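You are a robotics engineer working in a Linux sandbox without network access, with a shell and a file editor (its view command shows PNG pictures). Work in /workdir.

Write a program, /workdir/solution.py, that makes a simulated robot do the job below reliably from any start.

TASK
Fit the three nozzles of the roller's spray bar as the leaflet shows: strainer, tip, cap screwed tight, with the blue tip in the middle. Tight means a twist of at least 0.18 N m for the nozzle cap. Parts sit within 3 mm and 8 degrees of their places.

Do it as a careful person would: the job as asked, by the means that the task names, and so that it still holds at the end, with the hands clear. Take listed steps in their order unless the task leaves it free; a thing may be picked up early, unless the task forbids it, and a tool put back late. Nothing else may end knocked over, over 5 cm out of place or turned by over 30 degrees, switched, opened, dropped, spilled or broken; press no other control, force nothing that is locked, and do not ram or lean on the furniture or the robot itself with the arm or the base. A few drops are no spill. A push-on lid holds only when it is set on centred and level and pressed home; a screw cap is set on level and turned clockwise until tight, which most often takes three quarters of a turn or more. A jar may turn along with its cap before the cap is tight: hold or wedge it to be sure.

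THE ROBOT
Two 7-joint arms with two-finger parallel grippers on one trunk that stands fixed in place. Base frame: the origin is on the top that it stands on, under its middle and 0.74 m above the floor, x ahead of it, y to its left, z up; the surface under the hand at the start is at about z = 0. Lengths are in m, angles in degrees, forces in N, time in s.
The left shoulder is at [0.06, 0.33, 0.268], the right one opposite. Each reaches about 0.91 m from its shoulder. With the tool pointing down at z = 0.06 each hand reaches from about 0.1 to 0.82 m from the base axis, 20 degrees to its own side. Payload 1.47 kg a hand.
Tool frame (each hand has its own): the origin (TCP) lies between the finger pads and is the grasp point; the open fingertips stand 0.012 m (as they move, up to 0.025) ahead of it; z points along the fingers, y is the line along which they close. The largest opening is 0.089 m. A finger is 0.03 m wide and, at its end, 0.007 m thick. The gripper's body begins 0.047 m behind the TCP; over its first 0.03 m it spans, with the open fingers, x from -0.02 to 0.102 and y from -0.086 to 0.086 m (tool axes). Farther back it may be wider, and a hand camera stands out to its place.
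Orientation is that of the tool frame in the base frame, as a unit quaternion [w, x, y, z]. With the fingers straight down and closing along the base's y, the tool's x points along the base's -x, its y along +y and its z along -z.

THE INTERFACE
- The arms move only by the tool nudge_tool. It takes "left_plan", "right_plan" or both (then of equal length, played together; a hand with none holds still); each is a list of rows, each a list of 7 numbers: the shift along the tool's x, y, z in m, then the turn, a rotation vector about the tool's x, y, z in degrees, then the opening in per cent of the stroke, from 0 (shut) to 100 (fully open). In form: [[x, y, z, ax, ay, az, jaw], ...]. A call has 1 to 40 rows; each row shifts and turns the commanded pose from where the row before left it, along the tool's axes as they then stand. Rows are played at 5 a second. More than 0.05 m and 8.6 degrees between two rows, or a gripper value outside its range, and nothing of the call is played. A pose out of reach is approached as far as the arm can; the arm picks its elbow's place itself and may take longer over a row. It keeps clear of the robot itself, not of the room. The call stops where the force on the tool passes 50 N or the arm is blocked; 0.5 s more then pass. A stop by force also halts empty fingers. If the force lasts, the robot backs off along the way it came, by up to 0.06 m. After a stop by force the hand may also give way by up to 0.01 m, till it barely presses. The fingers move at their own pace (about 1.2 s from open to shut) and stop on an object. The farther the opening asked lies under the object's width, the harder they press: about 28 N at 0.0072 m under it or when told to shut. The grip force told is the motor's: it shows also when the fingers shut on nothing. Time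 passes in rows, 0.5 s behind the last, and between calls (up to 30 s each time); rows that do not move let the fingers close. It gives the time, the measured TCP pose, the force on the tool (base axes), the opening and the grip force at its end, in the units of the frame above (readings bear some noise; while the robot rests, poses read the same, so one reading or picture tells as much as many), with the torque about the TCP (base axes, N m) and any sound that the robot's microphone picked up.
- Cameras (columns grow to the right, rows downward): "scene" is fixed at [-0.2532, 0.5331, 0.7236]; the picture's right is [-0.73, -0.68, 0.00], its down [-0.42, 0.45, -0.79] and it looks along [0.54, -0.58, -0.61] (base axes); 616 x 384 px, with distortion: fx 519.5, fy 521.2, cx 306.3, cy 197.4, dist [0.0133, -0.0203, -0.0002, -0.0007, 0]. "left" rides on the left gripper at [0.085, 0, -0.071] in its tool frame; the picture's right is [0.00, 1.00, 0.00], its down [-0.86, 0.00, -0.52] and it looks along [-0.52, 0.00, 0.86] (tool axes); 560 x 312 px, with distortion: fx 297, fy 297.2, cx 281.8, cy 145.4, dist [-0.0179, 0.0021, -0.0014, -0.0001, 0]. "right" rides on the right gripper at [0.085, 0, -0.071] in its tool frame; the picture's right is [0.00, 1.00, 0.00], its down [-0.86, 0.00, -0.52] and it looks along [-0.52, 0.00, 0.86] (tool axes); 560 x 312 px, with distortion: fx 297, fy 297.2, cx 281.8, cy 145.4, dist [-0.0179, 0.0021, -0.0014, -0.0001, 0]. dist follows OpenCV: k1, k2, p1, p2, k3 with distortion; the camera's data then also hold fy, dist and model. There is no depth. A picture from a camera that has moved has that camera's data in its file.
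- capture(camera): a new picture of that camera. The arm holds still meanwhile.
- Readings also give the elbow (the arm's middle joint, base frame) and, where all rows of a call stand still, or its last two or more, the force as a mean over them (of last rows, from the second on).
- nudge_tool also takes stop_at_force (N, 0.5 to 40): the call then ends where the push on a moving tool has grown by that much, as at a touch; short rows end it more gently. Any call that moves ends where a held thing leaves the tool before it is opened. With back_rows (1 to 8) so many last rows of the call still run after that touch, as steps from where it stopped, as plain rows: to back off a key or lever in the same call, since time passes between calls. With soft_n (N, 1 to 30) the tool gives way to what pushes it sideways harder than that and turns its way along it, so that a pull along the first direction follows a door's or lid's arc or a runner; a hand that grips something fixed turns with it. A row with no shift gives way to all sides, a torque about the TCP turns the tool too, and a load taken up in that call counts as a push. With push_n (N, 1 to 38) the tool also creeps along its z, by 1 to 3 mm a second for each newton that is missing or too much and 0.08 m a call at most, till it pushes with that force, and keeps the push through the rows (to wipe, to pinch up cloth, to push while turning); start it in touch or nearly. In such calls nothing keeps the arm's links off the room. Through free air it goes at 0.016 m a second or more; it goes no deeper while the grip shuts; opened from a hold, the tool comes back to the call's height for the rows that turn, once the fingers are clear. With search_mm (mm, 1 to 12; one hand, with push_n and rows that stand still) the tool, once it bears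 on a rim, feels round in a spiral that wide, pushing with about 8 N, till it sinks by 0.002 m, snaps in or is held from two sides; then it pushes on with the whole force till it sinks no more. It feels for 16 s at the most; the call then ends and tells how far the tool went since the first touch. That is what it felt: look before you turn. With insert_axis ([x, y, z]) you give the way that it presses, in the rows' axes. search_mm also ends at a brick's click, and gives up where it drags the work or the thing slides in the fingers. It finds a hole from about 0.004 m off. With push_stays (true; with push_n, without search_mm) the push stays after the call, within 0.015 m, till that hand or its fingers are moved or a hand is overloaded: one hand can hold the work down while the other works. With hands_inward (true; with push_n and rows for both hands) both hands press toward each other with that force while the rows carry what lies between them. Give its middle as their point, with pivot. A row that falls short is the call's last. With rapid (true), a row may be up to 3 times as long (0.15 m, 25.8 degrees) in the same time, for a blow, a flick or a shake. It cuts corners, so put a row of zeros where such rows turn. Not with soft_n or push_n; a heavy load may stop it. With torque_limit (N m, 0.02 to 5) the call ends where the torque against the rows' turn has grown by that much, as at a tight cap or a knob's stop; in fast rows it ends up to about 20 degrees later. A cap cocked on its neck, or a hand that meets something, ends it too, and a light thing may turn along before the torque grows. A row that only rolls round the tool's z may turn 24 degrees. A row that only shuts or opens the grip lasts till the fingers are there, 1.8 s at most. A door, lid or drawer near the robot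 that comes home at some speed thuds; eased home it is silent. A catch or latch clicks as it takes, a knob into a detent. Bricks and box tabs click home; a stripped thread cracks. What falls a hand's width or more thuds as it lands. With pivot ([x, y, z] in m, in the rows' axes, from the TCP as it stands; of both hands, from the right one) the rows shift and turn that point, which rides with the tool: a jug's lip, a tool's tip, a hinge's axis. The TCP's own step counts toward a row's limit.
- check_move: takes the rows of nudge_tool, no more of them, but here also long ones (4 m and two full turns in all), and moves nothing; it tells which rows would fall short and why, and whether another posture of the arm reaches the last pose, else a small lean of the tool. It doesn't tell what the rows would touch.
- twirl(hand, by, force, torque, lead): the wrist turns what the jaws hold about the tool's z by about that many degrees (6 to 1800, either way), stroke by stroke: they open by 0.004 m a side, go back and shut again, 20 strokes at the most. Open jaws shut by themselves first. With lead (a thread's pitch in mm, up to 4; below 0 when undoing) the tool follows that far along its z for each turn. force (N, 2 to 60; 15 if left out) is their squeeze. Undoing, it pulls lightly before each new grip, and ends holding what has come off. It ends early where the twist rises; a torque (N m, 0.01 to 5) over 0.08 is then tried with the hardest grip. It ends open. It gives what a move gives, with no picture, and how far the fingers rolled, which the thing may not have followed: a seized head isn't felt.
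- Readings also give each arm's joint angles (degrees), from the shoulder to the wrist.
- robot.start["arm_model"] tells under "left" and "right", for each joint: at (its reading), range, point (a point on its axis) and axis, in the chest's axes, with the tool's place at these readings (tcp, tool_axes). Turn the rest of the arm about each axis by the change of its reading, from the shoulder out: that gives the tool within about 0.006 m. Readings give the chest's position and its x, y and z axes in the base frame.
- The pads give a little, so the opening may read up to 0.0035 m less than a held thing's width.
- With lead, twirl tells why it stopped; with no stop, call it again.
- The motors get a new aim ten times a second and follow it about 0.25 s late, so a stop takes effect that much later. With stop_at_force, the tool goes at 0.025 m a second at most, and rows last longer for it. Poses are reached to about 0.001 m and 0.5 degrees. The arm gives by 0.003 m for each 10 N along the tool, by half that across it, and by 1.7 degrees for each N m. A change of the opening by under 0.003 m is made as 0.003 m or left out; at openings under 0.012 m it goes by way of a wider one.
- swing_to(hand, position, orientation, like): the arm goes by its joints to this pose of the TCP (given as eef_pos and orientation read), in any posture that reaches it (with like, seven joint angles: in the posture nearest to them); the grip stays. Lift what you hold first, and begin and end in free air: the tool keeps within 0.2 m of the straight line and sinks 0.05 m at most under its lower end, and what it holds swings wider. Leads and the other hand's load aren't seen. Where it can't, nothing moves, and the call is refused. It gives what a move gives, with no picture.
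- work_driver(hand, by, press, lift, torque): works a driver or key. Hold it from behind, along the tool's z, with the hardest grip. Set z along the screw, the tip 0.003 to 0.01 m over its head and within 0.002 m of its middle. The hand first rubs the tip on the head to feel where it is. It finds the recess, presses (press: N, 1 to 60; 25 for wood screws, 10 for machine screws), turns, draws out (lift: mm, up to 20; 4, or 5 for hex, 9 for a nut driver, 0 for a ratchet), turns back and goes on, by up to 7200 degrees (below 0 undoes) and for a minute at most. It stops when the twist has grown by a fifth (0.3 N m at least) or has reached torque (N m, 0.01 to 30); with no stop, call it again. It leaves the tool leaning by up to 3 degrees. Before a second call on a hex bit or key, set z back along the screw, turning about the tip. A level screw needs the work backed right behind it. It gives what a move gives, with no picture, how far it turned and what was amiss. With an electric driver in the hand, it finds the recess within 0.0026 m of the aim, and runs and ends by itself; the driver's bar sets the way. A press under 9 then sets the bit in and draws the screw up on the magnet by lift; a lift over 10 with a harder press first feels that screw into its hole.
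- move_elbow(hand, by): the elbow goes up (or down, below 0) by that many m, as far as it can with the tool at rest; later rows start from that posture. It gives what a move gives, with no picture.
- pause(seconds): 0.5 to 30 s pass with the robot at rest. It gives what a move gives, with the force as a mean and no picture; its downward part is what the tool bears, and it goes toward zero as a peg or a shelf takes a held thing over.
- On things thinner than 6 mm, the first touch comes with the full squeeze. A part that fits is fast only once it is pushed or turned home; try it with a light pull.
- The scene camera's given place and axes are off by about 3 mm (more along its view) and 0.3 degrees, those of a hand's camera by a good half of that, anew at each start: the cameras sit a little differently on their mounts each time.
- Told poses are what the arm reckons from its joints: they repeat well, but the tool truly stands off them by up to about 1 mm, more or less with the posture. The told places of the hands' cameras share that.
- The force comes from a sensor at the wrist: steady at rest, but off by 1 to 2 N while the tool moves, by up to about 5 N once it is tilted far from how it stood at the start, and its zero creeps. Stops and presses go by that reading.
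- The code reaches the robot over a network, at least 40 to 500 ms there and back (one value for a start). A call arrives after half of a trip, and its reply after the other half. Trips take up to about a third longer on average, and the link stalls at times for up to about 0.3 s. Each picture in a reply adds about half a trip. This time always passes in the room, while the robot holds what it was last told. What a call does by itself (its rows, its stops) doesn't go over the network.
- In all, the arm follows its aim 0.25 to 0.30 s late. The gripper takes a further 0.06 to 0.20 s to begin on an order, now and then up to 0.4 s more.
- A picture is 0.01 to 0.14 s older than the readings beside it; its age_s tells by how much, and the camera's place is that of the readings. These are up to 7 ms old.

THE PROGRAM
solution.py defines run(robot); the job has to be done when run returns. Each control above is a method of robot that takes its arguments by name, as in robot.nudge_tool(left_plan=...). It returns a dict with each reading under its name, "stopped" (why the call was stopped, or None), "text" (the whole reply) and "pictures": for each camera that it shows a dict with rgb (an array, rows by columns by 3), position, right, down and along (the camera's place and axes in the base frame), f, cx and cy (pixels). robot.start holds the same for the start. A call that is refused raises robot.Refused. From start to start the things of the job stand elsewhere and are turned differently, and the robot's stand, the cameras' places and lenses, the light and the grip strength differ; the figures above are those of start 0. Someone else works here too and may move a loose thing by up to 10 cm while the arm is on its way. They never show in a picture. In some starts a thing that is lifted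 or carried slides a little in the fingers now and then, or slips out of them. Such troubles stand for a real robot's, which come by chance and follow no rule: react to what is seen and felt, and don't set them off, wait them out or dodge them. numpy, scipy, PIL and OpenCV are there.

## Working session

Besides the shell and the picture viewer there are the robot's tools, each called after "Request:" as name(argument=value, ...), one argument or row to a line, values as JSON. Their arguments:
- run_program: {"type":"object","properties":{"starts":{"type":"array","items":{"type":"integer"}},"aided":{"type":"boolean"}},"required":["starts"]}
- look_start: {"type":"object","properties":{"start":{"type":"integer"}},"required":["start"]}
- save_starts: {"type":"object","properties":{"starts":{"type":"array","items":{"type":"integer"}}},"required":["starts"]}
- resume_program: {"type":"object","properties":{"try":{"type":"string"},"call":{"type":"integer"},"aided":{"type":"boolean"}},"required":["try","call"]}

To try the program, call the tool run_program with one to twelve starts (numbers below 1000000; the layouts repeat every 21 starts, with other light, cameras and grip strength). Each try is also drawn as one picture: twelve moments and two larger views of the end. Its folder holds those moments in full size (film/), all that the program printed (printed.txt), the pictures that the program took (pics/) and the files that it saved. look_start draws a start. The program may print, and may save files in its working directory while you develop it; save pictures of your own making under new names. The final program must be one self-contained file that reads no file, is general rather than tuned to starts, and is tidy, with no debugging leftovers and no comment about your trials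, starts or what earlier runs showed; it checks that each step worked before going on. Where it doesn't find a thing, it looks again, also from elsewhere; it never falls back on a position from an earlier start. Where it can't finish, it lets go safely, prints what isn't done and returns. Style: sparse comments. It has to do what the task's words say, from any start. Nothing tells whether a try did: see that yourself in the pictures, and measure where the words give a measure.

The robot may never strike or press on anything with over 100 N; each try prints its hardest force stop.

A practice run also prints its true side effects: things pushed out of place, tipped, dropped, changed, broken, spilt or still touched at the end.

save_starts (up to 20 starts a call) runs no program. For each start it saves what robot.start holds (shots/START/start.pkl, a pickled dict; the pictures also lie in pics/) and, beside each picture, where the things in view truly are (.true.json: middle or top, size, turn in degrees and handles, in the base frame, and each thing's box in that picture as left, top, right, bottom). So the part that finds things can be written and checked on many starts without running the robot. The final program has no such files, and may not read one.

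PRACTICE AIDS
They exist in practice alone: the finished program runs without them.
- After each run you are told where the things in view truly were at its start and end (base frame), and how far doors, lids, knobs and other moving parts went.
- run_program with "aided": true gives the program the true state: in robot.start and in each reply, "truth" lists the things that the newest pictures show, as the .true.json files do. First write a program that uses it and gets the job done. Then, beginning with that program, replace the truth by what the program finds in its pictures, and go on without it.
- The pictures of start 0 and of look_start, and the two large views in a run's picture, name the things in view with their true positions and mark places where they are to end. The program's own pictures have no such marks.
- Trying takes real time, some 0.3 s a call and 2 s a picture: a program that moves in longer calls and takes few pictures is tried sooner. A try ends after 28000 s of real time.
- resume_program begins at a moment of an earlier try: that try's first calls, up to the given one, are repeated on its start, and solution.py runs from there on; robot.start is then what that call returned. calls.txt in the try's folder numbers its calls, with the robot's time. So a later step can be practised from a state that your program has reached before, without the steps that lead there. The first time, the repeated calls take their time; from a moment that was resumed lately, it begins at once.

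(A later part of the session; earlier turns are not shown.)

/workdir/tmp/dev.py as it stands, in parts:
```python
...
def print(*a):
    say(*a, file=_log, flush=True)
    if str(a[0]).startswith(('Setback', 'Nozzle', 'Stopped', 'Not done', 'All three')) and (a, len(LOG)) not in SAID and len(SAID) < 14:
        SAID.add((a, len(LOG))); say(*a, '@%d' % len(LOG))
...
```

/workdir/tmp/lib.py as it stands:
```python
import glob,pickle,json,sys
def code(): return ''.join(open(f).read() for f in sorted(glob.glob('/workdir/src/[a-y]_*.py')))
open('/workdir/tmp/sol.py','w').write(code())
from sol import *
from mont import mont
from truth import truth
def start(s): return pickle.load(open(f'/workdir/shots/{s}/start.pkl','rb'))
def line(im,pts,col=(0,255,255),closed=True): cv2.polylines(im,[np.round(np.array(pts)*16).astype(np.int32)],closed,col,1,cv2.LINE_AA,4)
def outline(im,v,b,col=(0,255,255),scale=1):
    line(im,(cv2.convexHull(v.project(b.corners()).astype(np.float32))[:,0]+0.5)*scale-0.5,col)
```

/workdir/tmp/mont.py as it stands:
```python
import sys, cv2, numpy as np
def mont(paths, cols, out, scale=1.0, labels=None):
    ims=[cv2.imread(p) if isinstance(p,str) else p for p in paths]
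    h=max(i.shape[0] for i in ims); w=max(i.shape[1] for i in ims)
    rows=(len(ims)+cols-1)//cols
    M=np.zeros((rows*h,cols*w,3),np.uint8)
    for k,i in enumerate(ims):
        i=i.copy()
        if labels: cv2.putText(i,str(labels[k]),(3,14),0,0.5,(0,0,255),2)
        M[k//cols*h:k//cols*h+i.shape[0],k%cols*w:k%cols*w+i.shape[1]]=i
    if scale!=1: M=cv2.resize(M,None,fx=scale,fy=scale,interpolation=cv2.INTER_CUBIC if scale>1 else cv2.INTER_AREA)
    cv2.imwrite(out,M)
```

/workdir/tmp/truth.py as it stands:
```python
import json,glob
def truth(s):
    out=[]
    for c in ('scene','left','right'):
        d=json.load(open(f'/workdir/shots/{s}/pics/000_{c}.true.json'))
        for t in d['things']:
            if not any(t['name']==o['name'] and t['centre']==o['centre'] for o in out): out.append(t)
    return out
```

```bash
cd /workdir; sed -n 1101,1620p solution.py
```

```text
# ---------------------------------------------------------------- the job

# Places in the bar frame to look down on, the likeliest first.
LOOKOUTS = [(-0.04, -0.17), (-0.26, -0.17), (-0.26, 0.17), (-0.04, 0.17), (-0.15, 0.45), (-0.15, -0.45), (-0.12, 0.0),
            (0.06, -0.35), (0.06, 0.0), (0.06, 0.35), (-0.34, 0.42), (-0.34, 0.0), (-0.34, -0.42)]
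TIGHT = 0.3  # N m
LEAD = 17  # seconds to get ahead of a part that creeps


class Job:
    def __init__(self, robot):
        self.room = Room()
        self.arms = Arms(robot, self.room)
        self.views = [View(picture) for picture in robot.start["pictures"].values()]
        self.nozzles = {}
        self.tight, self.unsure = set(), set()
        self.wound = [0] * len(NOZZLES)
        self.failed = []
        self.chance = np.random.default_rng(0)
        self.setbacks = self.passed = 0

    # -- finding things

    def place_furniture(self, views):
        bar, score = locate(views, BAR_MARKS, np.eye(4), (0.1, 0.75), (-0.55, 0.55), (-90, 90))
        if score < 2.7:
            return False
        self.room.bar = bar
        self.room.leaflet, _ = locate(views, LEAFLET_MARKS, bar, (0.0, 0.26), (-0.25, 0.25), (-35, 35))
        return True

    def find_furniture(self):
        """Until the room is known, the hands only rise a little and tilt at the wrist to look round."""
        if self.place_furniture(self.views):
            return True
        for arm in self.arms.both:
            arm.play(arm.rows(shift(z=max(0.35 - arm.tool[2, 3], 0.01)) @ arm.tool))
        wrists = [arm.tool @ shift(z=-0.25) for arm in self.arms.both]
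        for pitch in (30, 15, 42):
            for arm, wrist in zip(self.arms.both, wrists):
                arm.play(arm.rows(wrist @ spin("y", pitch) @ shift(z=0.25)))
                self.views.append(arm.look())
            if self.place_furniture(self.views):
                return True
        raise Trouble("the spray bar was not found")

    def whim(self, count):
        """Chance costs that grow with the setbacks, so that a new attempt goes another way."""
        return 0.5 * self.setbacks * self.chance.random(count)

    def look_down(self, place, height, past=()):
        """A picture from above a place, slanting if need be to reach it or to see past some blocks."""
        ways = list(product(range(0, 360, 45), (8, 30, -55)))
        slopes = np.array([place @ spin("z", yaw) @ spin("y", slant) for yaw, slant in ways])
        costs = [abs(np.sin(np.radians(yaw))) + abs(slant) / 15 for yaw, slant in ways] + self.whim(len(ways))
        if past:
            sights = apply(slopes, list(product([0], [0], np.arange(0.03, 0.12, 0.01))))
            costs += 5 * ramp(np.min([block.distance(sights) for block in past], axis=(0, 2)), 0.02, 0.005)
        return self.arms.look_from(slopes @ shift(z=height) @ DOWN @ inv(LENS), costs)

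    def look_out(self, x, y):
        return self.look_down(self.room.bar @ shift(x, y), 0.42)

    def look_near(self, place):
        return self.look_down(flat(*place[:2], heading(self.room.bar[:, 0])), 0.26, self.room.furniture())

    def search(self):
        """Pictures of the whole bench, also from the side under the pipe."""
        yield from (self.look_out(x, y) for x, y in LOOKOUTS[:4])
        yield from (self.look_near(place) for place in apply(self.room.bar, [(0, -0.08, 0), (0, 0.08, 0)]))
        yield from (self.look_out(x, y) for x, y in LOOKOUTS[4:])

    def survey(self):
        for arm in self.arms.both:
            arm.park()
        near = list(filter(None, (self.look_out(x, y) for x, y in LOOKOUTS[:4])))
        self.place_furniture(self.views + near)
        for arm in (self.arms.active, self.arms.active.other):
            self.calibrate(arm)
        self.align_bar()
        for view in near:
            self.room.note(view)
        for x, y in LOOKOUTS[4:]:
            if len(self.room.loose) < len(self.room.wanted()) and (view := self.look_out(x, y)):
                self.room.note(view)
        return True

    def calibrate(self, arm):
        """Look at each bare nozzle from two sides, for its place and for the true place of the camera."""
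        sightings = []
        for index, y in enumerate(NOZZLES):
            nozzle = self.room.bar @ shift(0, y, RIM)
            for side in (90, -90)[::(-1) ** index]:
                yaws = np.arange(-60, 61, 20)
                tools = [nozzle @ spin("z", side + yaw) @ shift(0.05 * (index == 1), 0, 0.06) @ DOWN for yaw in yaws]
                view = self.arms.look_from(tools, abs(yaws) / 20, [arm])
                bore = None if view is None else find_bore(view, nozzle[:3, 3])
                if bore is not None:
                    sightings.append((index, view, bore))
        if len(sightings) < 2:
            return

        def misses(values):
            result = [0.15 * values[:3]]
            for index, view, bore in sightings:
                ray, offset = bore - view.camera[:3, 3], view.tool[:3, :3] @ values[:3]
                result.append((bore + offset - ray * offset[2] / ray[2])[:2] - values[3 + 2 * index:5 + 2 * index])
            return np.concatenate(result) * 1000

        start = apply(self.room.bar, [(0, y, 0) for y in NOZZLES])[:, :2].ravel()
        solution = least_squares(misses, np.concatenate([np.zeros(3), start]), x_scale=0.001, loss="soft_l1")
        arm.mount = arm.mount + solution.x[:3]
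        for (index, _, _), miss in zip(sightings, solution.fun[3:].reshape(-1, 2)):
            if norm(miss) < 1.2:
                self.nozzles[arm, index] = solution.x[3 + 2 * index:5 + 2 * index]

    def align_bar(self):
        if not all(self.serving(index) for index in range(len(NOZZLES))):
            raise Trouble("the three bare nozzles were not all found")
        along, middle = np.polyfit([NOZZLES[index] for _, index in self.nozzles], list(self.nozzles.values()), 1)
        self.room.bar = flat(*middle, heading(along) - 90)

    def serving(self, index):
        return [arm for arm in self.arms.both if (arm, index) in self.nozzles]

    def find(self, kind):
        """A loose part of a kind, just seen from near."""
        views = filter(None, self.search())
        while True:
            hand = self.arms.active.tool[:3, 3]
            parts = [part for part in self.room.loose if part.kind is kind]
            parts.sort(key=lambda part: norm(part.middle - hand) + ramp(part.score, 0.75, 0.55))
            if parts:
                part = parts[self.passed % len(parts)]
                self.room.loose.remove(part)
                view = self.look_near(part.middle)
                if view and (seen := self.room.follow(part, view, 0.02)):
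                    return seen
            elif view := next(views, None):
                self.room.note(view)
            else:
                self.setbacks += 5
                raise Trouble(f"no {kind.name} was found")

    def sight(self, arm, part):
        seen = self.room.follow(part, arm.look(), 0.12)
        if seen is None:
            raise Trouble(f"the {part.kind.name} is not where it was")
        return seen

    def watch(self, arm, part):
        """Where to meet a part: one that has fallen over may creep along."""
        first = self.sight(arm, part)
        if first.tilt < 5:
            return first
        begin = arm.clock
        arm.call("pause", seconds=2)
        second = self.sight(arm, first)
        speed = (second.middle - first.middle) * (1, 1, 0) / (arm.clock - begin)
        if not 0.0004 < norm(speed) < 0.004:
            return second
        ahead = second.moved(pose(speed * LEAD))
        ahead.due = arm.clock + LEAD
        self.room.loose[self.room.loose.index(second)] = ahead
        return ahead

    # -- handling

    def failures_like(self, grasp):
        gaps = (gap(tool, grasp.tool) for tool in self.failed)
        return sum(distance < 0.02 and angle < 25 for distance, angle in gaps)

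    def pick(self, part, grasps, arms=None):
        """Take a part with the best grasp that is free; whether there was one."""
        seen_from = None
        for _ in range(5):
            options = list(grasps(part))
            costs = np.array([option.cost + 2 * self.failures_like(option) for option in options])
            if seen_from is None:
                costs += self.whim(len(costs))
            else:
                costs += [gap(seen_from, option.tool)[1] / 30 for option in options]
            paths = [[above(option.tool, distance) for distance in (0.07, 0.03, 0)] for option in options]
            openings = [part.kind.gape(option.width) for option in options]
            choice = self.arms.approach(paths, costs, openings, [part], arms)
            if choice is None:
                return False
            arm = self.arms.active
            if seen_from is not None:
                distance, angle = gap(seen_from, arm.tool)
                if angle < 25 and (arm.clock < part.due - 5 if part.due else distance < 0.015):
                    self.take(arm, part, options[choice])
                    return True
            seen_from, part = arm.tool, self.watch(arm, part)
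        raise Trouble(f"the {part.kind.name} does not keep its place")

    def take(self, arm, part, grasp):
        name, opening, aside = part.kind.name, arm.jaws, np.eye(4)
        self.failed.append(grasp.tool)
        try:
            if arm.feel(grasp.tool, 5, 0.003):
                raise Trouble(f"the fingers met something beside the {name}")
            arm.expect(grasp.tool)
            if part.due > arm.clock + 1.3:
                arm.call("pause", seconds=part.due - arm.clock - 0.8)
            miss = (inv(arm.tool) @ grasp.tool)[:3, 3] * (1, 0, 1)
            arm.set_jaws(grasp.narrowest - SQUEEZE)
            if not arm.holds() or arm.opening > grasp.width + 0.002:
                arm.set_jaws(opening)
                raise Trouble(f"the {name} was not gripped as meant")
            arm.load = part.moved(pose(miss) @ inv(grasp.tool))
            self.room.loose.remove(part)
            self.failed.clear()
            aside = self.room.way_out(part)
            if aside[:3, 3].any():
                arm.feel(shift(z=0.003) @ aside @ grasp.tool, 4, 0.002)
        finally:
            arm.retreat(aside @ above(grasp.tool))

    def load_has_slid(self, arm):
        """Measure where the part sits in the fingers; whether it has left its place there."""
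        view, axes = arm.look(), arm.tool[:3, :3]
        if not arm.holds():
            raise Trouble(f"the {arm.load.kind.name} slipped out of the fingers")
        meant = arm.load.moved(view.tool)
        near = refit(view, meant, (0.003, 0.001, 0, 0, 0, 0), axes)
        leaning = refit(view, near, (0.003, 0.001, 0, 0, 20, 0), axes)
        tilted = leaning.score > near.score + 0.08 and gap(leaning.frame, near.frame)[1] > 7
        slid = tilted or near.score < 0.25 or norm(near.middle - meant.middle) > 0.0025
        seen = leaning if tilted else near if slid else meant.moved(pose((near.middle - meant.middle) / 2))
        arm.load = seen.moved(inv(view.tool))
        return slid

    def free_spots(self, arm, arms):
        """Spots of the bench that one of these arms can reach, with their costs, the best first."""
        spots = apply(self.room.bar, list(product(np.arange(-0.25, -0.05, 0.02), np.arange(-0.3, 0.31, 0.02), [0.0])))
        room = np.min([block.distance(spots) for block in self.room.blocks()], axis=0)
        stretch = np.min([abs(norm(spots - other.chain.foot, axis=1) - 0.42) for other in arms], axis=0)
        costs = 6 * ramp(room, 0.07, 0.02) + 4 * ramp(stretch, 0.08, 0.25) + norm(spots - arm.tool[:3, 3], axis=1)
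        for foot in (np.zeros(3), arm.chain.foot, arm.other.chain.foot):
            costs += 4 * ramp(norm(spots - foot, axis=1), 0.26, 0.14)
        return [(costs[index], spots[index]) for index in np.argsort(costs)[:60:4]]

    def put_down(self, arm, arms):
        """Set the held part on the bench, as upright as may be and with room to take it again."""
        self.load_has_slid(arm)
        kind, places, costs = arm.load.kind, [], []
        spots = [(cost, flat(*spot[:2], yaw)) for cost, spot in self.free_spots(arm, arms) for yaw in range(0, 360, 30)]
        pitches = [*resting_pitches(arm.load), *range(-45, 46, 15)]
        settings = sorted((setting(arm.load, arm.opening, pitch) for pitch in pitches), key=lambda way: way[0])
        for cost, tool in settings[:3]:
            part = arm.load.moved(tool)
            again = min(shifting_grasps(part) if part.tilt > 50 else (), key=lambda grasp: grasp.cost, default=None)
            extra = np.array([cost for cost, _ in spots])
            if again:
                hands = apply(np.array([spot for _, spot in spots]) @ again.tool, hand_points(kind.gape(again.width)))
                cramped = (self.room.distance(hands) < np.minimum(hands[..., 2], 0.01)).any(1)
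                extra += 3 * cramped + self.chance.random(len(spots))
            places += [spot @ tool for _, spot in spots]
            costs += list(cost + extra)
        opening = kind.gape(arm.opening)
        paths = [[shift(z=0.045) @ place, shift(z=0.002) @ place] for place in places]
        choice = self.arms.approach(paths, costs, opening, arms=[arm])
        if choice is None:
            raise Trouble(f"there is no room to set the {kind.name} down")
        try:
            for height, force, pace in ((0.018, 3, 0.003), (-0.008, 2, 0.0008)):
                if arm.feel(shift(z=height) @ places[choice], force, pace):
                    break
            self.room.loose.append(arm.load.moved(arm.tool))
            arm.load = None
            arm.set_jaws(opening)
        finally:
            arm.retreat(above(places[choice]))

    def shove(self, part):
        """Push a part to where it can be gripped more freely; whether there was a way."""
        options = list(shoves(part, self.room))
        costs = [cost + 0.3 * self.chance.random() for _, cost in options]
        choice = self.arms.approach([path for path, _ in options], costs, STROKE, [part])
        if choice is None:
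            return False
        arm, (entry, _, start, _, end) = self.arms.active, options[choice][0]
        try:
            if arm.feel(start, 4, 0.003):
                raise Trouble(f"the finger met something behind the {part.kind.name}")
            arm.feel(end, 4, 0.003)
            part.frame = pose(arm.tool[:3, 3] - start[:3, 3]) @ part.frame
            arm.retreat(start)
        finally:
            arm.retreat(entry)
        return True

    def recover(self, arms):
        arm = self.arms.active
        if arm.load is not None and not arm.holds():
            self.room.loose.append(resting(arm.load.kind, 0).moved(shift(*arm.tool[:2, 3])))
            arm.load = None
        if arm.load is not None:
            self.put_down(arm, arms)

    # -- fitting

    def set_on(self, arm, index):
        kind = arm.load.kind
        seat = shift(*self.nozzles[arm, index], kind.seat)
        rise = RIM + 0.04 - kind.seat
        opening = kind.gape(arm.opening)
        turns = [seat @ spin("z", yaw) for yaw in range(0, 360, 15)]
        paths = [[shift(z=z) @ turn @ inv(arm.load.frame) for z in (rise, 0)] for turn in turns]
        self.unsure.add(index)
        choice = self.arms.approach(paths, 0, opening, [index], [arm])
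        if choice is None:
            raise Trouble(f"the {arm.name} hand cannot reach nozzle {index + 1}")
        if self.load_has_slid(arm):
            raise Trouble(f"the {kind.name} slid in the fingers")
        goal = turns[choice] @ inv(arm.load.frame)
        self.wound[index] = 0
        try:
            self.feel_in(arm, goal)
            arm.load = None
            arm.set_jaws(opening)
        finally:
            arm.retreat(shift(z=rise if arm.load else 0.045) @ goal)
        part = seen_on(arm.look(), Part(kind, turns[choice]))
        if not sits(part):
            raise Trouble(f"the {kind.name} does not sit on nozzle {index + 1}")
        self.room.fitted[index].append(part)
        self.unsure.remove(index)

    def feel_in(self, arm, goal):
        """Lower the held part onto its nozzle, feeling for the opening."""
        kind = arm.load.kind
        entry = shift(z=kind.entry - kind.seat) @ goal
        for _ in range(3):
            arm.feel(entry, 3, 0.002)
            arm.play(arm.still() * 2, push_n=6, search_mm=3)
            if not arm.holds():
                raise Trouble(f"the {kind.name} slipped out of the fingers")
            if arm.tool[2, 3] - goal[2, 3] < kind.play:
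                return
            arm.retreat(shift(z=0.02) @ entry)
            if self.load_has_slid(arm):
                break
        raise Trouble(f"the {kind.name} did not go onto the nozzle")

    def fit(self, kind, index):
        """Fit a part; failing that, carry or push it to a better place, or move a neighbour that hems it in."""
        part = self.find(kind)
        if self.pick(part, fitting_grasps, self.serving(index)):
            self.set_on(self.arms.active, index)
        elif not self.pick(part := self.room.latest(part), shifting_grasps):
            self.passed += 1
            if self.shove(part := self.room.latest(part)):
                return
            for other in sorted(self.room.loose, key=lambda other: norm(other.middle - part.middle)):
                if 0.015 < norm(other.middle - part.middle) < 0.068 and self.pick(other, shifting_grasps):
                    break

    def look_at(self, index):
        """A new picture of a nozzle, and the uppermost part that sits on it or None."""
        top = self.room.bar @ shift(0, NOZZLES[index], RIM + 0.06)
        tools = [top @ spin("z", yaw) @ DOWN for yaw in range(0, 360, 30)]
        view = self.arms.look_from(tools, self.chance.random(len(tools)), self.serving(index))
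        if view is None:
            raise Trouble(f"nozzle {index + 1} cannot be seen")
        places = [flat(*self.nozzles[self.arms.active, index], yaw) for yaw in (0, 45, 90, 135)]
        for step in STEPS[self.stage(index)::-1]:
            guesses = [Part(step[index], place @ shift(z=step[index].seat)) for place in places]
            part = max((seen_on(view, guess) for guess in guesses), key=lambda part: part.score)
            if sits(part):
                return view, part
        return view, None

    def take_off(self, kind, index):
        """Pinch off whatever lies askew on a nozzle in the place of a part."""
        arm, hold = self.arms.active, kind.holds[0]
        part = Part(kind, shift(*self.nozzles[arm, index], kind.seat + 0.005))
        grips = [grasp_pose(part.frame, hold, yaw) for yaw in range(0, 360, 30)]
        choice = self.arms.approach([[above(grip), grip] for grip in grips], 0, 0.064, [index], [arm])
        if choice is None:
            return
        if not arm.feel(grips[choice], 5, 0.003):
            arm.set_jaws(hold[1] - SQUEEZE)
        if arm.holds():
            arm.load = part.moved(inv(grips[choice]))
        arm.retreat(above(grips[choice]))
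        self.recover(self.serving(index))

    def inspect(self, index):
        """Find out what a nozzle holds after a setback."""
        fitted, kinds = self.room.fitted[index], [step[index] for step in STEPS]
        view, part = self.look_at(index)
        if len(fitted) < len(kinds) and not (part and part.kind is kinds[len(fitted)]):
            self.take_off(kinds[len(fitted)], index)
            view, part = self.look_at(index)
        if part:
            fitted[kinds.index(part.kind):] = [part]
        elif find_bore(view, self.nozzles[self.arms.active, index]) is not None:
            fitted.clear()
        else:
            raise Trouble(f"it is not clear what nozzle {index + 1} holds")
        self.unsure.remove(index)

    def stroke(self, index):
        """Grip the cap anew and turn it clockwise as far as the hand can."""
        cap, hold = self.room.fitted[index][-1], CAP.holds[0]
        arms = sorted(self.serving(index), key=lambda arm: arm is not self.arms.active)
        yaws = np.array([-25, 0, 25, 155, 180, 205])
        self.unsure.add(index)
        for length, arm in product((180, 120, 60, 30), arms):
            seated = flat(*self.nozzles[arm, index], heading(cap.frame[:, 0])) @ shift(z=CAP.seat)
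            grips = [grasp_pose(seated, hold, yaw) for yaw in yaws]
            turns = [spin("z", turn) for turn in range(0, length + 1, 15)]
            paths = [[shift(z=0.045) @ grip, *(grip @ turns)] for grip in grips]
            choice = self.arms.approach(paths, abs(wrap(yaws, 180)) / 100, 0.056, [index], [arm])
            if choice is not None:
                break
        else:
            raise Trouble("no hand can turn the cap")
        try:
            if arm.feel(grips[choice], 5, 0.004):
                raise Trouble("the fingers met something beside the cap")
            slack = arm.reading("moment")[2]
            arm.set_jaws(hold[1] - SQUEEZE)
            if abs(arm.opening - hold[1]) > 0.004:
                raise Trouble("the cap was not gripped as meant")
            turned, tight = self.turn(arm, length, slack)
            if tight and self.wound[index] + turned < 270:
                arm.play(arm.roll(-6) * int(turned // 6) + arm.still(), push_n=3)
                raise Trouble("the cap bound before it was screwed down")
        finally:
            arm.set_jaws(0.056)
            arm.retreat(shift(z=0.045) @ arm.tool)
        self.wound[index] += turned
        cap = seen_on(arm.look(), Part(CAP, seated @ spin("z", -turned)))
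        if not sits(cap):
            raise Trouble(f"the cap does not sit on nozzle {index + 1}")
        self.room.fitted[index][-1] = cap
        self.unsure.remove(index)
        if tight:
            self.tight.add(index)

    def turn(self, arm, length, slack):
        """Roll the hand clockwise, pressing lightly; how far it went, and whether the cap became tight."""
        begin = heading(arm.tool[:, 0])
        stopped = arm.play(arm.roll(6) * (length // 6), push_n=5, torque_limit=0.15)
        for _ in range(length // 2):
            turned = (begin - heading(arm.tool[:, 0]) + 30) % 360 - 30
            tight = arm.reading("moment")[2] - slack >= TIGHT
            if tight or not stopped or turned >= length:
                break
            arm.play(arm.roll(2.5) + arm.still())
        return turned, tight

    # -- the whole job

    def stage(self, index):
        """How many parts a nozzle holds, and one more once its cap is tight."""
        return len(self.room.fitted[index]) + (index in self.tight)

    def advance(self, index, goal):
        self.recover(self.serving(index))
        if index in self.unsure:
            self.inspect(index)
        elif self.stage(index) < len(STEPS):
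            self.fit(STEPS[self.stage(index)][index], index)
        else:
            self.stroke(index)
        return self.stage(index) >= goal

    def persist(self, patience, step, *arguments):
        """Repeat a step until it reports success or has failed too often."""
        self.setbacks = self.passed = 0
        for _ in range(5 * patience):
            try:
                if step(*arguments):
                    return True
            except Trouble as trouble:
                print(f"Setback: {trouble}.")
                self.setbacks += 1
            if self.setbacks + self.passed >= patience:
                break
        return False

    def work(self):
        if not self.persist(1, self.find_furniture):
            return
        if self.persist(3, self.survey):
            for goal, index in product((1, 2, 4), range(len(NOZZLES))):
                self.persist(16, self.advance, index, goal)
        self.persist(3, self.leave)

    def leave(self):
        """Empty the hand and raise it clear, with a last look at the caps."""
        self.recover(self.arms.both)
        view = self.look_out(-0.03, 0) if self.tight else None
        if view is None:
            self.arms.active.park()
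        else:
            self.tight = {index for index in self.tight if seen_on(view, self.room.fitted[index][-1]).score > 0.4}
        return True

    def undone(self):
        for index, parts in enumerate(self.room.fitted):
            missing = [step[index].name for step in STEPS[len(parts):]]
            if missing:
                yield f"nozzle {index + 1} lacks its {', '.join(missing)}"
            elif index not in self.tight:
                yield f"the cap of nozzle {index + 1} is not tight"


def run(robot):
    job = Job(robot)
    job.work()
    undone = "; ".join(job.undone())
    print(f"Not done: {undone}." if undone else "All three nozzles are fitted and tight.")
```

Request:
run_program(
  starts=[240,241,242,243,244,245,246,247,248,249,250,251],
)

```text
start 240: the program ran to its end; ended at 1160 s after 529 calls; force stops 0; side effects: none; picture: runs/055_start240/film.png
truly, at the start (base frame, m): nozzle strainer middle [0.284, 0.21, 0.016], turned 25.0 degrees; red spray tip middle [0.294, -0.456, 0.011], turned 87.0 degrees; nozzle strainer middle [0.218, -0.144, 0.016], turned 67.0 degrees; blue spray tip middle [0.289, -0.114, 0.011], turned -175.0 degrees; nozzle strainer middle [0.271, -0.243, 0.016], turned -42.0 degrees; red spray tip middle [0.034, -0.448, 0.011], turned -6.0 degrees; nozzle cap middle [0.391, 0.094, 0.009], turned 64.0 degrees; nozzle cap middle [0.107, -0.136, 0.009], turned -92.0 degrees; nozzle cap middle [0.11, -0.217, 0.009], turned -170.0 degrees; spray bar leaflet middle [0.512, -0.26, 0.133], turned -101.0 degrees; hose clips box middle [0.665, 0.27, 0.045], turned -84.0 degrees
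truly, at the end (base frame, m): red spray tip middle [0.33, -0.315, 0.1], turned 118.0 degrees; blue spray tip middle [0.33, -0.2, 0.099], turned 154.0 degrees; red spray tip middle [0.33, -0.085, 0.1], turned -171.0 degrees; nozzle cap middle [0.33, -0.315, 0.092], turned -45.0 degrees; nozzle cap middle [0.33, -0.085, 0.092], turned -33.0 degrees; nozzle cap middle [0.33, -0.2, 0.092], turned -141.0 degrees; spray bar leaflet middle [0.512, -0.26, 0.133], turned -101.0 degrees
All three nozzles are fitted and tight.

start 241: the program ran to its end; ended at 1464 s after 603 calls; force stops 0; side effects: none; picture: runs/055_start241/film.png
truly, at the start (base frame, m): nozzle strainer middle [0.133, 0.12, 0.016], turned -129.0 degrees; red spray tip middle [0.196, -0.242, 0.011], turned -35.0 degrees; nozzle strainer middle [0.078, -0.129, 0.016], turned 77.0 degrees; blue spray tip middle [0.258, -0.077, 0.011], turned 164.0 degrees; nozzle strainer middle [0.337, 0.117, 0.016], turned -175.0 degrees; red spray tip middle [0.401, -0.47, 0.011], turned 24.0 degrees; nozzle cap middle [0.256, -0.228, 0.009], turned 152.0 degrees; nozzle cap middle [0.126, -0.017, 0.009], turned -137.0 degrees; nozzle cap middle [0.168, -0.153, 0.009], turned 90.0 degrees; spray bar leaflet middle [0.517, -0.2, 0.133], turned -103.0 degrees
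truly, at the end (base frame, m): red spray tip middle [0.33, -0.265, 0.1], turned -53.0 degrees; blue spray tip middle [0.33, -0.15, 0.1], turned 149.0 degrees; red spray tip middle [0.33, -0.035, 0.1], turned -5.0 degrees; nozzle cap middle [0.33, -0.15, 0.092], turned 173.0 degrees; nozzle cap middle [0.33, -0.035, 0.092], turned -83.0 degrees; nozzle cap middle [0.33, -0.265, 0.092], turned 62.0 degrees; spray bar leaflet middle [0.517, -0.2, 0.133], turned -103.0 degrees
Setback: the strainer was not gripped as meant.
Setback: the red tip slid in the fingers.
All three nozzles are fitted and tight.

start 242: the program ran to its end; ended at 1276 s after 634 calls; force stops 0; side effects: none; picture: runs/055_start242/film.png
truly, at the start (base frame, m): nozzle strainer middle [0.336, 0.446, 0.016], turned -84.0 degrees; red spray tip middle [0.198, 0.106, 0.015], turned -135.0 degrees; nozzle strainer middle [0.648, 0.449, 0.016], turned 145.0 degrees; blue spray tip middle [0.307, 0.271, 0.011], turned 83.0 degrees; nozzle strainer middle [0.34, 0.309, 0.016], turned 24.0 degrees; red spray tip middle [0.091, 0.122, 0.011], turned -79.0 degrees; nozzle cap middle [0.276, 0.015, 0.009], turned -141.0 degrees; nozzle cap middle [0.361, 0.523, 0.009], turned -80.0 degrees; nozzle cap middle [0.399, 0.278, 0.009], turned 78.0 degrees; spray bar leaflet middle [0.665, 0.053, 0.133], turned -134.0 degrees
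truly, at the end (base frame, m): red spray tip middle [0.364, 0.11, 0.1], turned -138.0 degrees; blue spray tip middle [0.446, 0.191, 0.1], turned -103.0 degrees; red spray tip middle [0.527, 0.272, 0.1], turned -43.0 degrees; nozzle cap middle [0.445, 0.191, 0.092], turned 159.0 degrees; nozzle cap middle [0.527, 0.272, 0.092], turned -86.0 degrees; nozzle cap middle [0.364, 0.11, 0.092], turned 52.0 degrees; spray bar leaflet middle [0.665, 0.053, 0.133], turned -134.0 degrees
Setback: the blue tip was not gripped as meant.
Setback: the left hand did not get to its place: it fell short.
All three nozzles are fitted and tight.

start 243: the program ran to its end; ended at 1217 s after 572 calls; force stops 0; side effects: none; picture: runs/055_start243/film.png
truly, at the start (base frame, m): nozzle strainer middle [0.204, 0.229, 0.02], turned -136.0 degrees; red spray tip middle [0.185, -0.162, 0.011], turned 8.0 degrees; nozzle strainer middle [0.237, -0.13, 0.016], turned 61.0 degrees; blue spray tip middle [0.148, -0.094, 0.011], turned 28.0 degrees; nozzle strainer middle [0.222, -0.007, 0.016], turned -149.0 degrees; red spray tip middle [0.19, -0.416, 0.011], turned 61.0 degrees; nozzle cap middle [0.143, 0.16, 0.009], turned 81.0 degrees; nozzle cap middle [0.294, 0.177, 0.009], turned -7.0 degrees; nozzle cap middle [0.095, 0.017, 0.009], turned -105.0 degrees; spray bar leaflet middle [0.533, -0.138, 0.133], turned -72.0 degrees; hose clips box middle [0.665, 0.37, 0.045], turned -84.0 degrees
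truly, at the end (base frame, m): red spray tip middle [0.33, -0.215, 0.1], turned 37.0 degrees; blue spray tip middle [0.33, -0.1, 0.1], turned 47.0 degrees; red spray tip middle [0.33, 0.015, 0.1], turned 133.0 degrees; nozzle cap middle [0.33, 0.015, 0.092], turned 81.0 degrees; nozzle cap middle [0.33, -0.215, 0.092], turned -54.0 degrees; nozzle cap middle [0.33, -0.1, 0.092], turned -24.0 degrees; spray bar leaflet middle [0.533, -0.138, 0.133], turned -72.0 degrees
All three nozzles are fitted and tight.

start 244: the program ran to its end; ended at 1344 s after 550 calls; force stops 0; side effects: none; picture: runs/055_start244/film.png
truly, at the start (base frame, m): nozzle strainer middle [0.501, 0.612, 0.016], turned -6.0 degrees; red spray tip middle [0.277, 0.085, 0.011], turned -45.0 degrees; nozzle strainer middle [0.337, 0.507, 0.016], turned -12.0 degrees; blue spray tip middle [0.261, 0.175, 0.015], turned -158.0 degrees; nozzle strainer middle [0.41, 0.33, 0.016], turned 97.0 degrees; red spray tip middle [0.076, 0.077, 0.011], turned -160.0 degrees; nozzle cap middle [0.34, 0.184, 0.009], turned -13.0 degrees; nozzle cap middle [0.275, 0.349, 0.009], turned 49.0 degrees; nozzle cap middle [0.378, 0.257, 0.009], turned 126.0 degrees; spray bar leaflet middle [0.616, 0.115, 0.133], turned -151.0 degrees
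truly, at the end (base frame, m): red spray tip middle [0.527, 0.273, 0.1], turned 29.0 degrees; blue spray tip middle [0.446, 0.191, 0.1], turned -159.0 degrees; red spray tip middle [0.364, 0.109, 0.1], turned 140.0 degrees; nozzle cap middle [0.445, 0.191, 0.092], turned -8.0 degrees; nozzle cap middle [0.527, 0.272, 0.092], turned 60.0 degrees; nozzle cap middle [0.364, 0.11, 0.092], turned 95.0 degrees; spray bar leaflet middle [0.616, 0.115, 0.133], turned -151.0 degrees
Setback: the cap was not gripped as meant.
All three nozzles are fitted and tight.

start 245: the program ran to its end; ended at 1431 s after 673 calls; force stops 0; side effects: none; picture: runs/055_start245/film.png
truly, at the start (base frame, m): nozzle strainer middle [0.13, 0.095, 0.016], turned 123.0 degrees; red spray tip middle [0.243, -0.228, 0.011], turned 35.0 degrees; nozzle strainer middle [0.089, -0.14, 0.016], turned 52.0 degrees; blue spray tip middle [0.01, -0.196, 0.011], turned -37.0 degrees; nozzle strainer middle [0.219, -0.074, 0.016], turned 24.0 degrees; nozzle cap middle [0.08, -0.076, 0.009], turned 10.0 degrees; nozzle cap middle [0.137, -0.238, 0.009], turned 148.0 degrees; nozzle cap middle [0.155, -0.123, 0.009], turned -82.0 degrees; spray bar leaflet middle [0.463, -0.242, 0.133], turned -98.0 degrees
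truly, at the end (base frame, m): red spray tip middle [0.28, -0.265, 0.1], turned 24.0 degrees; blue spray tip middle [0.28, -0.15, 0.1], turned -20.0 degrees; red spray tip middle [0.28, -0.035, 0.1], turned 91.0 degrees; nozzle cap middle [0.28, -0.035, 0.092], turned 24.0 degrees; nozzle cap middle [0.28, -0.15, 0.092], turned -160.0 degrees; nozzle cap middle [0.28, -0.265, 0.092], turned -26.0 degrees; spray bar leaflet middle [0.463, -0.242, 0.133], turned -98.0 degrees
Setback: the strainer was not gripped as meant.
Setback: the left hand did not get to its place: it fell short.
Setback: the left hand did not get to its place: it fell short.
All three nozzles are fitted and tight.

start 246: the program ran to its end; ended at 1154 s after 551 calls; force stops 0; side effects: none; picture: runs/055_start246/film.png
truly, at the start (base frame, m): nozzle strainer middle [0.115, 0.178, 0.016], turned 88.0 degrees; red spray tip middle [0.172, -0.281, 0.009], turned 73.0 degrees; nozzle strainer middle [0.2, 0.102, 0.02], turned 21.0 degrees; blue spray tip middle [0.206, -0.104, 0.011], turned -133.0 degrees; nozzle strainer middle [0.15, 0.015, 0.016], turned 95.0 degrees; red spray tip middle [0.318, -0.425, 0.011], turned -91.0 degrees; nozzle cap middle [0.273, 0.007, 0.009], turned 134.0 degrees; nozzle cap middle [0.274, 0.218, 0.009], turned -145.0 degrees; nozzle cap middle [0.097, 0.081, 0.009], turned 119.0 degrees; spray bar leaflet middle [0.562, -0.085, 0.133], turned -107.0 degrees; hose clips box middle [0.665, 0.42, 0.045], turned -84.0 degrees
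truly, at the end (base frame, m): red spray tip middle [0.33, -0.166, 0.1], turned -92.0 degrees; blue spray tip middle [0.33, -0.05, 0.1], turned -116.0 degrees; red spray tip middle [0.33, 0.065, 0.1], turned -86.0 degrees; nozzle cap middle [0.33, -0.165, 0.092], turned 126.0 degrees; nozzle cap middle [0.33, 0.065, 0.092], turned -144.0 degrees; nozzle cap middle [0.33, -0.05, 0.092], turned 51.0 degrees; spray bar leaflet middle [0.562, -0.085, 0.133], turned -107.0 degrees
All three nozzles are fitted and tight.

start 247: the program ran to its end; ended at 1067 s after 557 calls; force stops 0; side effects: none; picture: runs/055_start247/film.png
truly, at the start (base frame, m): nozzle strainer middle [0.012, 0.164, 0.016], turned 100.0 degrees; red spray tip middle [0.082, -0.145, 0.011], turned -94.0 degrees; nozzle strainer middle [0.227, 0.051, 0.016], turned 36.0 degrees; nozzle strainer middle [0.247, 0.184, 0.016], turned 136.0 degrees; red spray tip middle [0.319, -0.3, 0.011], turned -82.0 degrees; nozzle cap middle [0.325, 0.27, 0.009], turned 80.0 degrees; nozzle cap middle [0.172, -0.099, 0.009], turned -154.0 degrees; nozzle cap middle [0.131, 0.046, 0.009], turned 124.0 degrees; spray bar leaflet middle [0.527, 0.09, 0.133], turned -100.0 degrees
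truly, at the end (base frame, m): red spray tip middle [0.33, -0.115, 0.099], turned -82.0 degrees; blue spray tip middle [0.33, 0.0, 0.1], turned 5.0 degrees; red spray tip middle [0.33, 0.115, 0.099], turned -112.0 degrees; nozzle cap middle [0.33, -0.115, 0.092], turned -21.0 degrees; nozzle cap middle [0.33, 0.0, 0.092], turned -140.0 degrees; nozzle cap middle [0.33, 0.115, 0.092], turned 116.0 degrees; spray bar leaflet middle [0.527, 0.09, 0.133], turned -100.0 degrees
Setback: the strainer slid in the fingers.
All three nozzles are fitted and tight.

start 248: the program ran to its end; ended at 1478 s after 678 calls; force stops 0; side effects: none; picture: runs/055_start248/film.png
truly, at the start (base frame, m): nozzle strainer middle [0.101, 0.062, 0.016], turned 13.0 degrees; red spray tip middle [0.062, -0.221, 0.011], turned -164.0 degrees; nozzle strainer middle [0.188, -0.217, 0.016], turned 113.0 degrees; blue spray tip middle [0.14, -0.22, 0.011], turned 107.0 degrees; nozzle strainer middle [0.339, 0.114, 0.016], turned 105.0 degrees; red spray tip middle [0.327, -0.442, 0.011], turned -117.0 degrees; nozzle cap middle [0.285, 0.276, 0.009], turned -58.0 degrees; nozzle cap middle [0.226, -0.083, 0.009], turned 118.0 degrees; nozzle cap middle [0.1, -0.16, 0.009], turned 102.0 degrees; spray bar leaflet middle [0.514, -0.134, 0.133], turned -97.0 degrees
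truly, at the end (base frame, m): red spray tip middle [0.28, -0.265, 0.1], turned -45.0 degrees; blue spray tip middle [0.28, -0.15, 0.1], turned -88.0 degrees; red spray tip middle [0.28, -0.035, 0.1], turned -102.0 degrees; nozzle cap middle [0.28, -0.035, 0.092], turned -127.0 degrees; nozzle cap middle [0.28, -0.265, 0.092], turned 171.0 degrees; nozzle cap middle [0.28, -0.15, 0.092], turned 105.0 degrees; spray bar leaflet middle [0.514, -0.134, 0.133], turned -97.0 degrees
Setback: the blue tip was not gripped as meant.
All three nozzles are fitted and tight.

start 249: the program ran to its end; ended at 1218 s after 601 calls; force stops 0; side effects: none; picture: runs/055_start249/film.png
truly, at the start (base frame, m): nozzle strainer middle [0.294, 0.346, 0.016], turned -144.0 degrees; red spray tip middle [0.173, -0.159, 0.011], turned -130.0 degrees; nozzle strainer middle [0.331, 0.229, 0.016], turned 46.0 degrees; blue spray tip middle [0.082, -0.121, 0.011], turned 164.0 degrees; nozzle strainer middle [0.137, 0.015, 0.016], turned 4.0 degrees; red spray tip middle [0.24, -0.367, 0.01], turned 11.0 degrees; nozzle cap middle [0.128, -0.051, 0.009], turned 140.0 degrees; nozzle cap middle [0.017, 0.115, 0.009], turned 156.0 degrees; nozzle cap middle [0.147, 0.096, 0.009], turned -143.0 degrees; spray bar leaflet middle [0.482, -0.059, 0.133], turned -92.0 degrees
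truly, at the end (base frame, m): red spray tip middle [0.33, -0.165, 0.1], turned -100.0 degrees; blue spray tip middle [0.33, -0.051, 0.1], turned -147.0 degrees; red spray tip middle [0.33, 0.065, 0.1], turned 28.0 degrees; nozzle cap middle [0.33, -0.05, 0.092], turned -173.0 degrees; nozzle cap middle [0.33, 0.065, 0.092], turned 79.0 degrees; nozzle cap middle [0.33, -0.165, 0.092], turned -150.0 degrees; spray bar leaflet middle [0.482, -0.059, 0.133], turned -92.0 degrees
Setback: the cap slid in the fingers.
All three nozzles are fitted and tight.

start 250: the program ran to its end; ended at 1409 s after 698 calls; force stops 0; side effects: none; picture: runs/055_start250/film.png
truly, at the start (base frame, m): nozzle strainer middle [0.071, -0.157, 0.016], turned 141.0 degrees; red spray tip middle [0.244, -0.411, 0.011], turned -49.0 degrees; nozzle strainer middle [0.331, -0.249, 0.016], turned -136.0 degrees; nozzle strainer middle [0.425, -0.293, 0.016], turned -30.0 degrees; red spray tip middle [0.55, -0.336, 0.011], turned -123.0 degrees; nozzle cap middle [0.355, -0.458, 0.009], turned 91.0 degrees; nozzle cap middle [0.348, -0.327, 0.009], turned -119.0 degrees; spray bar leaflet middle [0.505, -0.096, 0.133], turned -42.0 degrees
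truly, at the end (base frame, m): red spray tip middle [0.456, -0.273, 0.1], turned -58.0 degrees; blue spray tip middle [0.374, -0.191, 0.1], turned -104.0 degrees; red spray tip middle [0.293, -0.11, 0.1], turned -105.0 degrees; nozzle cap middle [0.293, -0.11, 0.092], turned 141.0 degrees; nozzle cap middle [0.456, -0.272, 0.092], turned -76.0 degrees; nozzle cap middle [0.375, -0.191, 0.092], turned -141.0 degrees; spray bar leaflet middle [0.505, -0.096, 0.133], turned -42.0 degrees
Setback: the strainer was not gripped as meant.
All three nozzles are fitted and tight.

start 251: the program ran to its end; ended at 1090 s after 527 calls; force stops 0; side effects: none; picture: runs/055_start251/film.png
truly, at the start (base frame, m): nozzle strainer middle [0.573, 0.423, 0.016], turned -143.0 degrees; red spray tip middle [0.162, -0.01, 0.011], turned 28.0 degrees; nozzle strainer middle [0.326, 0.14, 0.016], turned -3.0 degrees; blue spray tip middle [0.347, 0.042, 0.011], turned 87.0 degrees; nozzle strainer middle [0.598, 0.207, 0.016], turned -68.0 degrees; nozzle cap middle [0.285, 0.184, 0.009], turned -71.0 degrees; nozzle cap middle [0.32, 0.251, 0.009], turned 174.0 degrees; nozzle cap middle [0.041, 0.102, 0.009], turned 152.0 degrees; spray bar leaflet middle [0.57, -0.019, 0.133], turned -134.0 degrees
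truly, at the end (base frame, m): nozzle strainer middle [0.456, 0.201, 0.08], turned -162.0 degrees; red spray tip middle [0.456, 0.202, 0.1], turned 88.0 degrees; blue spray tip middle [0.375, 0.12, 0.1], turned 73.0 degrees; nozzle strainer middle [0.374, 0.12, 0.08], turned -45.0 degrees; red spray tip middle [0.293, 0.039, 0.099], turned -58.0 degrees; nozzle cap middle [0.375, 0.12, 0.092], turned -85.0 degrees; nozzle cap middle [0.293, 0.039, 0.092], turned 98.0 degrees; nozzle cap middle [0.456, 0.202, 0.092], turned 172.0 degrees; spray bar leaflet middle [0.57, -0.019, 0.133], turned -134.0 degrees
Setback: the red tip slid in the fingers.
All three nozzles are fitted and tight.
```

View /workdir/runs/055_start245/film.png

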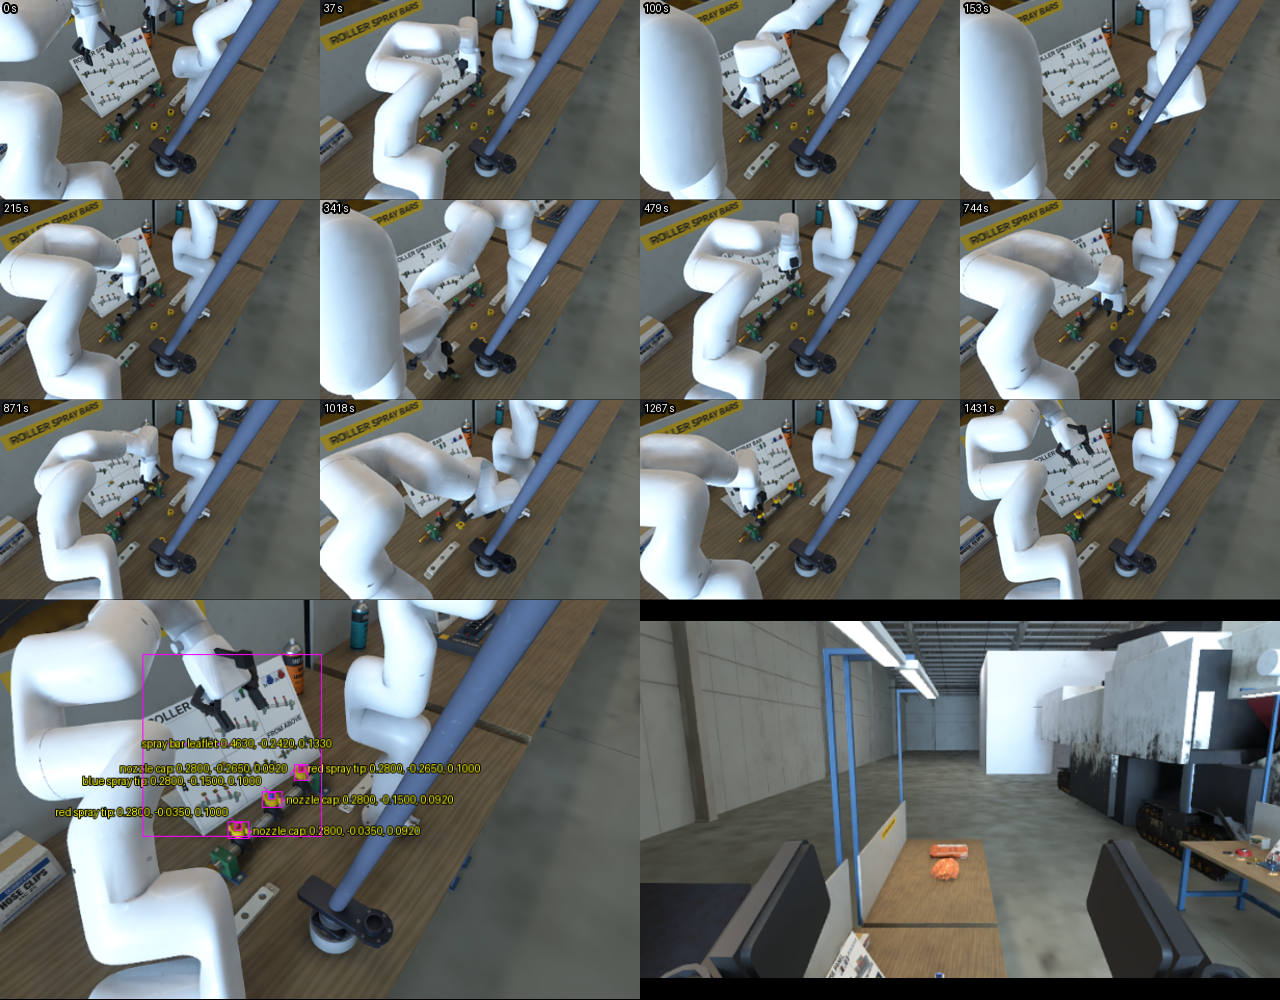

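```bash
cd /workdir; ls runs/055_start245 runs/055_start245/film; ls runs/055_start245/pics | wc -l; cat runs/055_start245/printed.txt; head -20 runs/055_start245/calls.txt; cat tmp/pics.py
```

```text
runs/055_start245:
calls.txt
film
film.png
pics
printed.txt
solution.py

runs/055_start245/film:
00_0s.png
01_37s.png
02_100s.png
03_153s.png
04_215s.png
05_341s.png
06_479s.png
07_744s.png
08_871s.png
09_1018s.png
10_1267s.png
11_1431s.png
196
Setback: the strainer was not gripped as meant.
Setback: the left hand did not get to its place: it fell short.
Setback: the left hand did not get to its place: it fell short.
All three nozzles are fitted and tight.
1 3.5 s swing_to
2 5.8 s swing_to
3 8.2 s swing_to
4 10.5 s swing_to
5 12.4 s swing_to
6 14.0 s swing_to
7 16.7 s swing_to
8 19.1 s swing_to
9 20.4 s swing_to
10 21.6 s pause
11 21.9 s capture
12 24.6 s swing_to
13 25.9 s pause
14 26.1 s capture
15 28.1 s swing_to
16 29.3 s pause
17 29.5 s capture
18 31.3 s swing_to
19 32.5 s pause
20 32.7 s capture
from lib import *
run,lo,hi=sys.argv[1],int(sys.argv[2]),int(sys.argv[3]); step=int(sys.argv[4]) if len(sys.argv)>4 else 1
fs=[f for f in sorted(glob.glob(f'/workdir/runs/{run}/pics/*.png'),key=lambda f:int(f.split('/')[-1].split('_')[0])) if lo<=int(f.split('/')[-1].split('_')[0])<=hi][::step]
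mont([cv2.resize(cv2.imread(f),(336,187)) for f in fs],5,'/workdir/tmp/v.png',labels=[f.split('/')[-1][:-4] for f in fs])
```

```bash
cd /workdir/tmp; cat > last12.py <<'E'
from lib import *
import json,re
sys.path.insert(0,'/workdir'); 
import importlib.util
sp=importlib.util.spec_from_file_location('S','/workdir/solution.py'); S=importlib.util.module_from_spec(sp); sys.modules['S']=S; sp.loader.exec_module(S)
ims=[];labs=[]
for s in range(240,252):
    fs=sorted(glob.glob(f'/workdir/runs/055_start{s}/pics/*.png'),key=lambda f:int(f.split('/')[-1].split('_')[0]))
    ims.append(cv2.resize(cv2.imread(fs[-1]),(448,250))); labs.append(f'{s} {fs[-1].split("/")[-1][:-4]}')
mont(ims,3,'/workdir/tmp/v.png',labels=labs)
print(open(fs[-1][:-4]+'.json').read()[:600])
E
python last12.py
```

```text
{"position": [0.3953, 0.0994, 0.4157], "right": [0.7069, 0.7073, -0.0003], "down": [0.7002, -0.6999, -0.141], "along": [-0.0999, 0.0995, -0.99], "f": 297.0, "cx": 281.8, "cy": 145.4, "fy": 297.2, "dist": [-0.0179, 0.0021, -0.0014, -0.0001, 0], "model": "radial", "age_s": 0.036}
```

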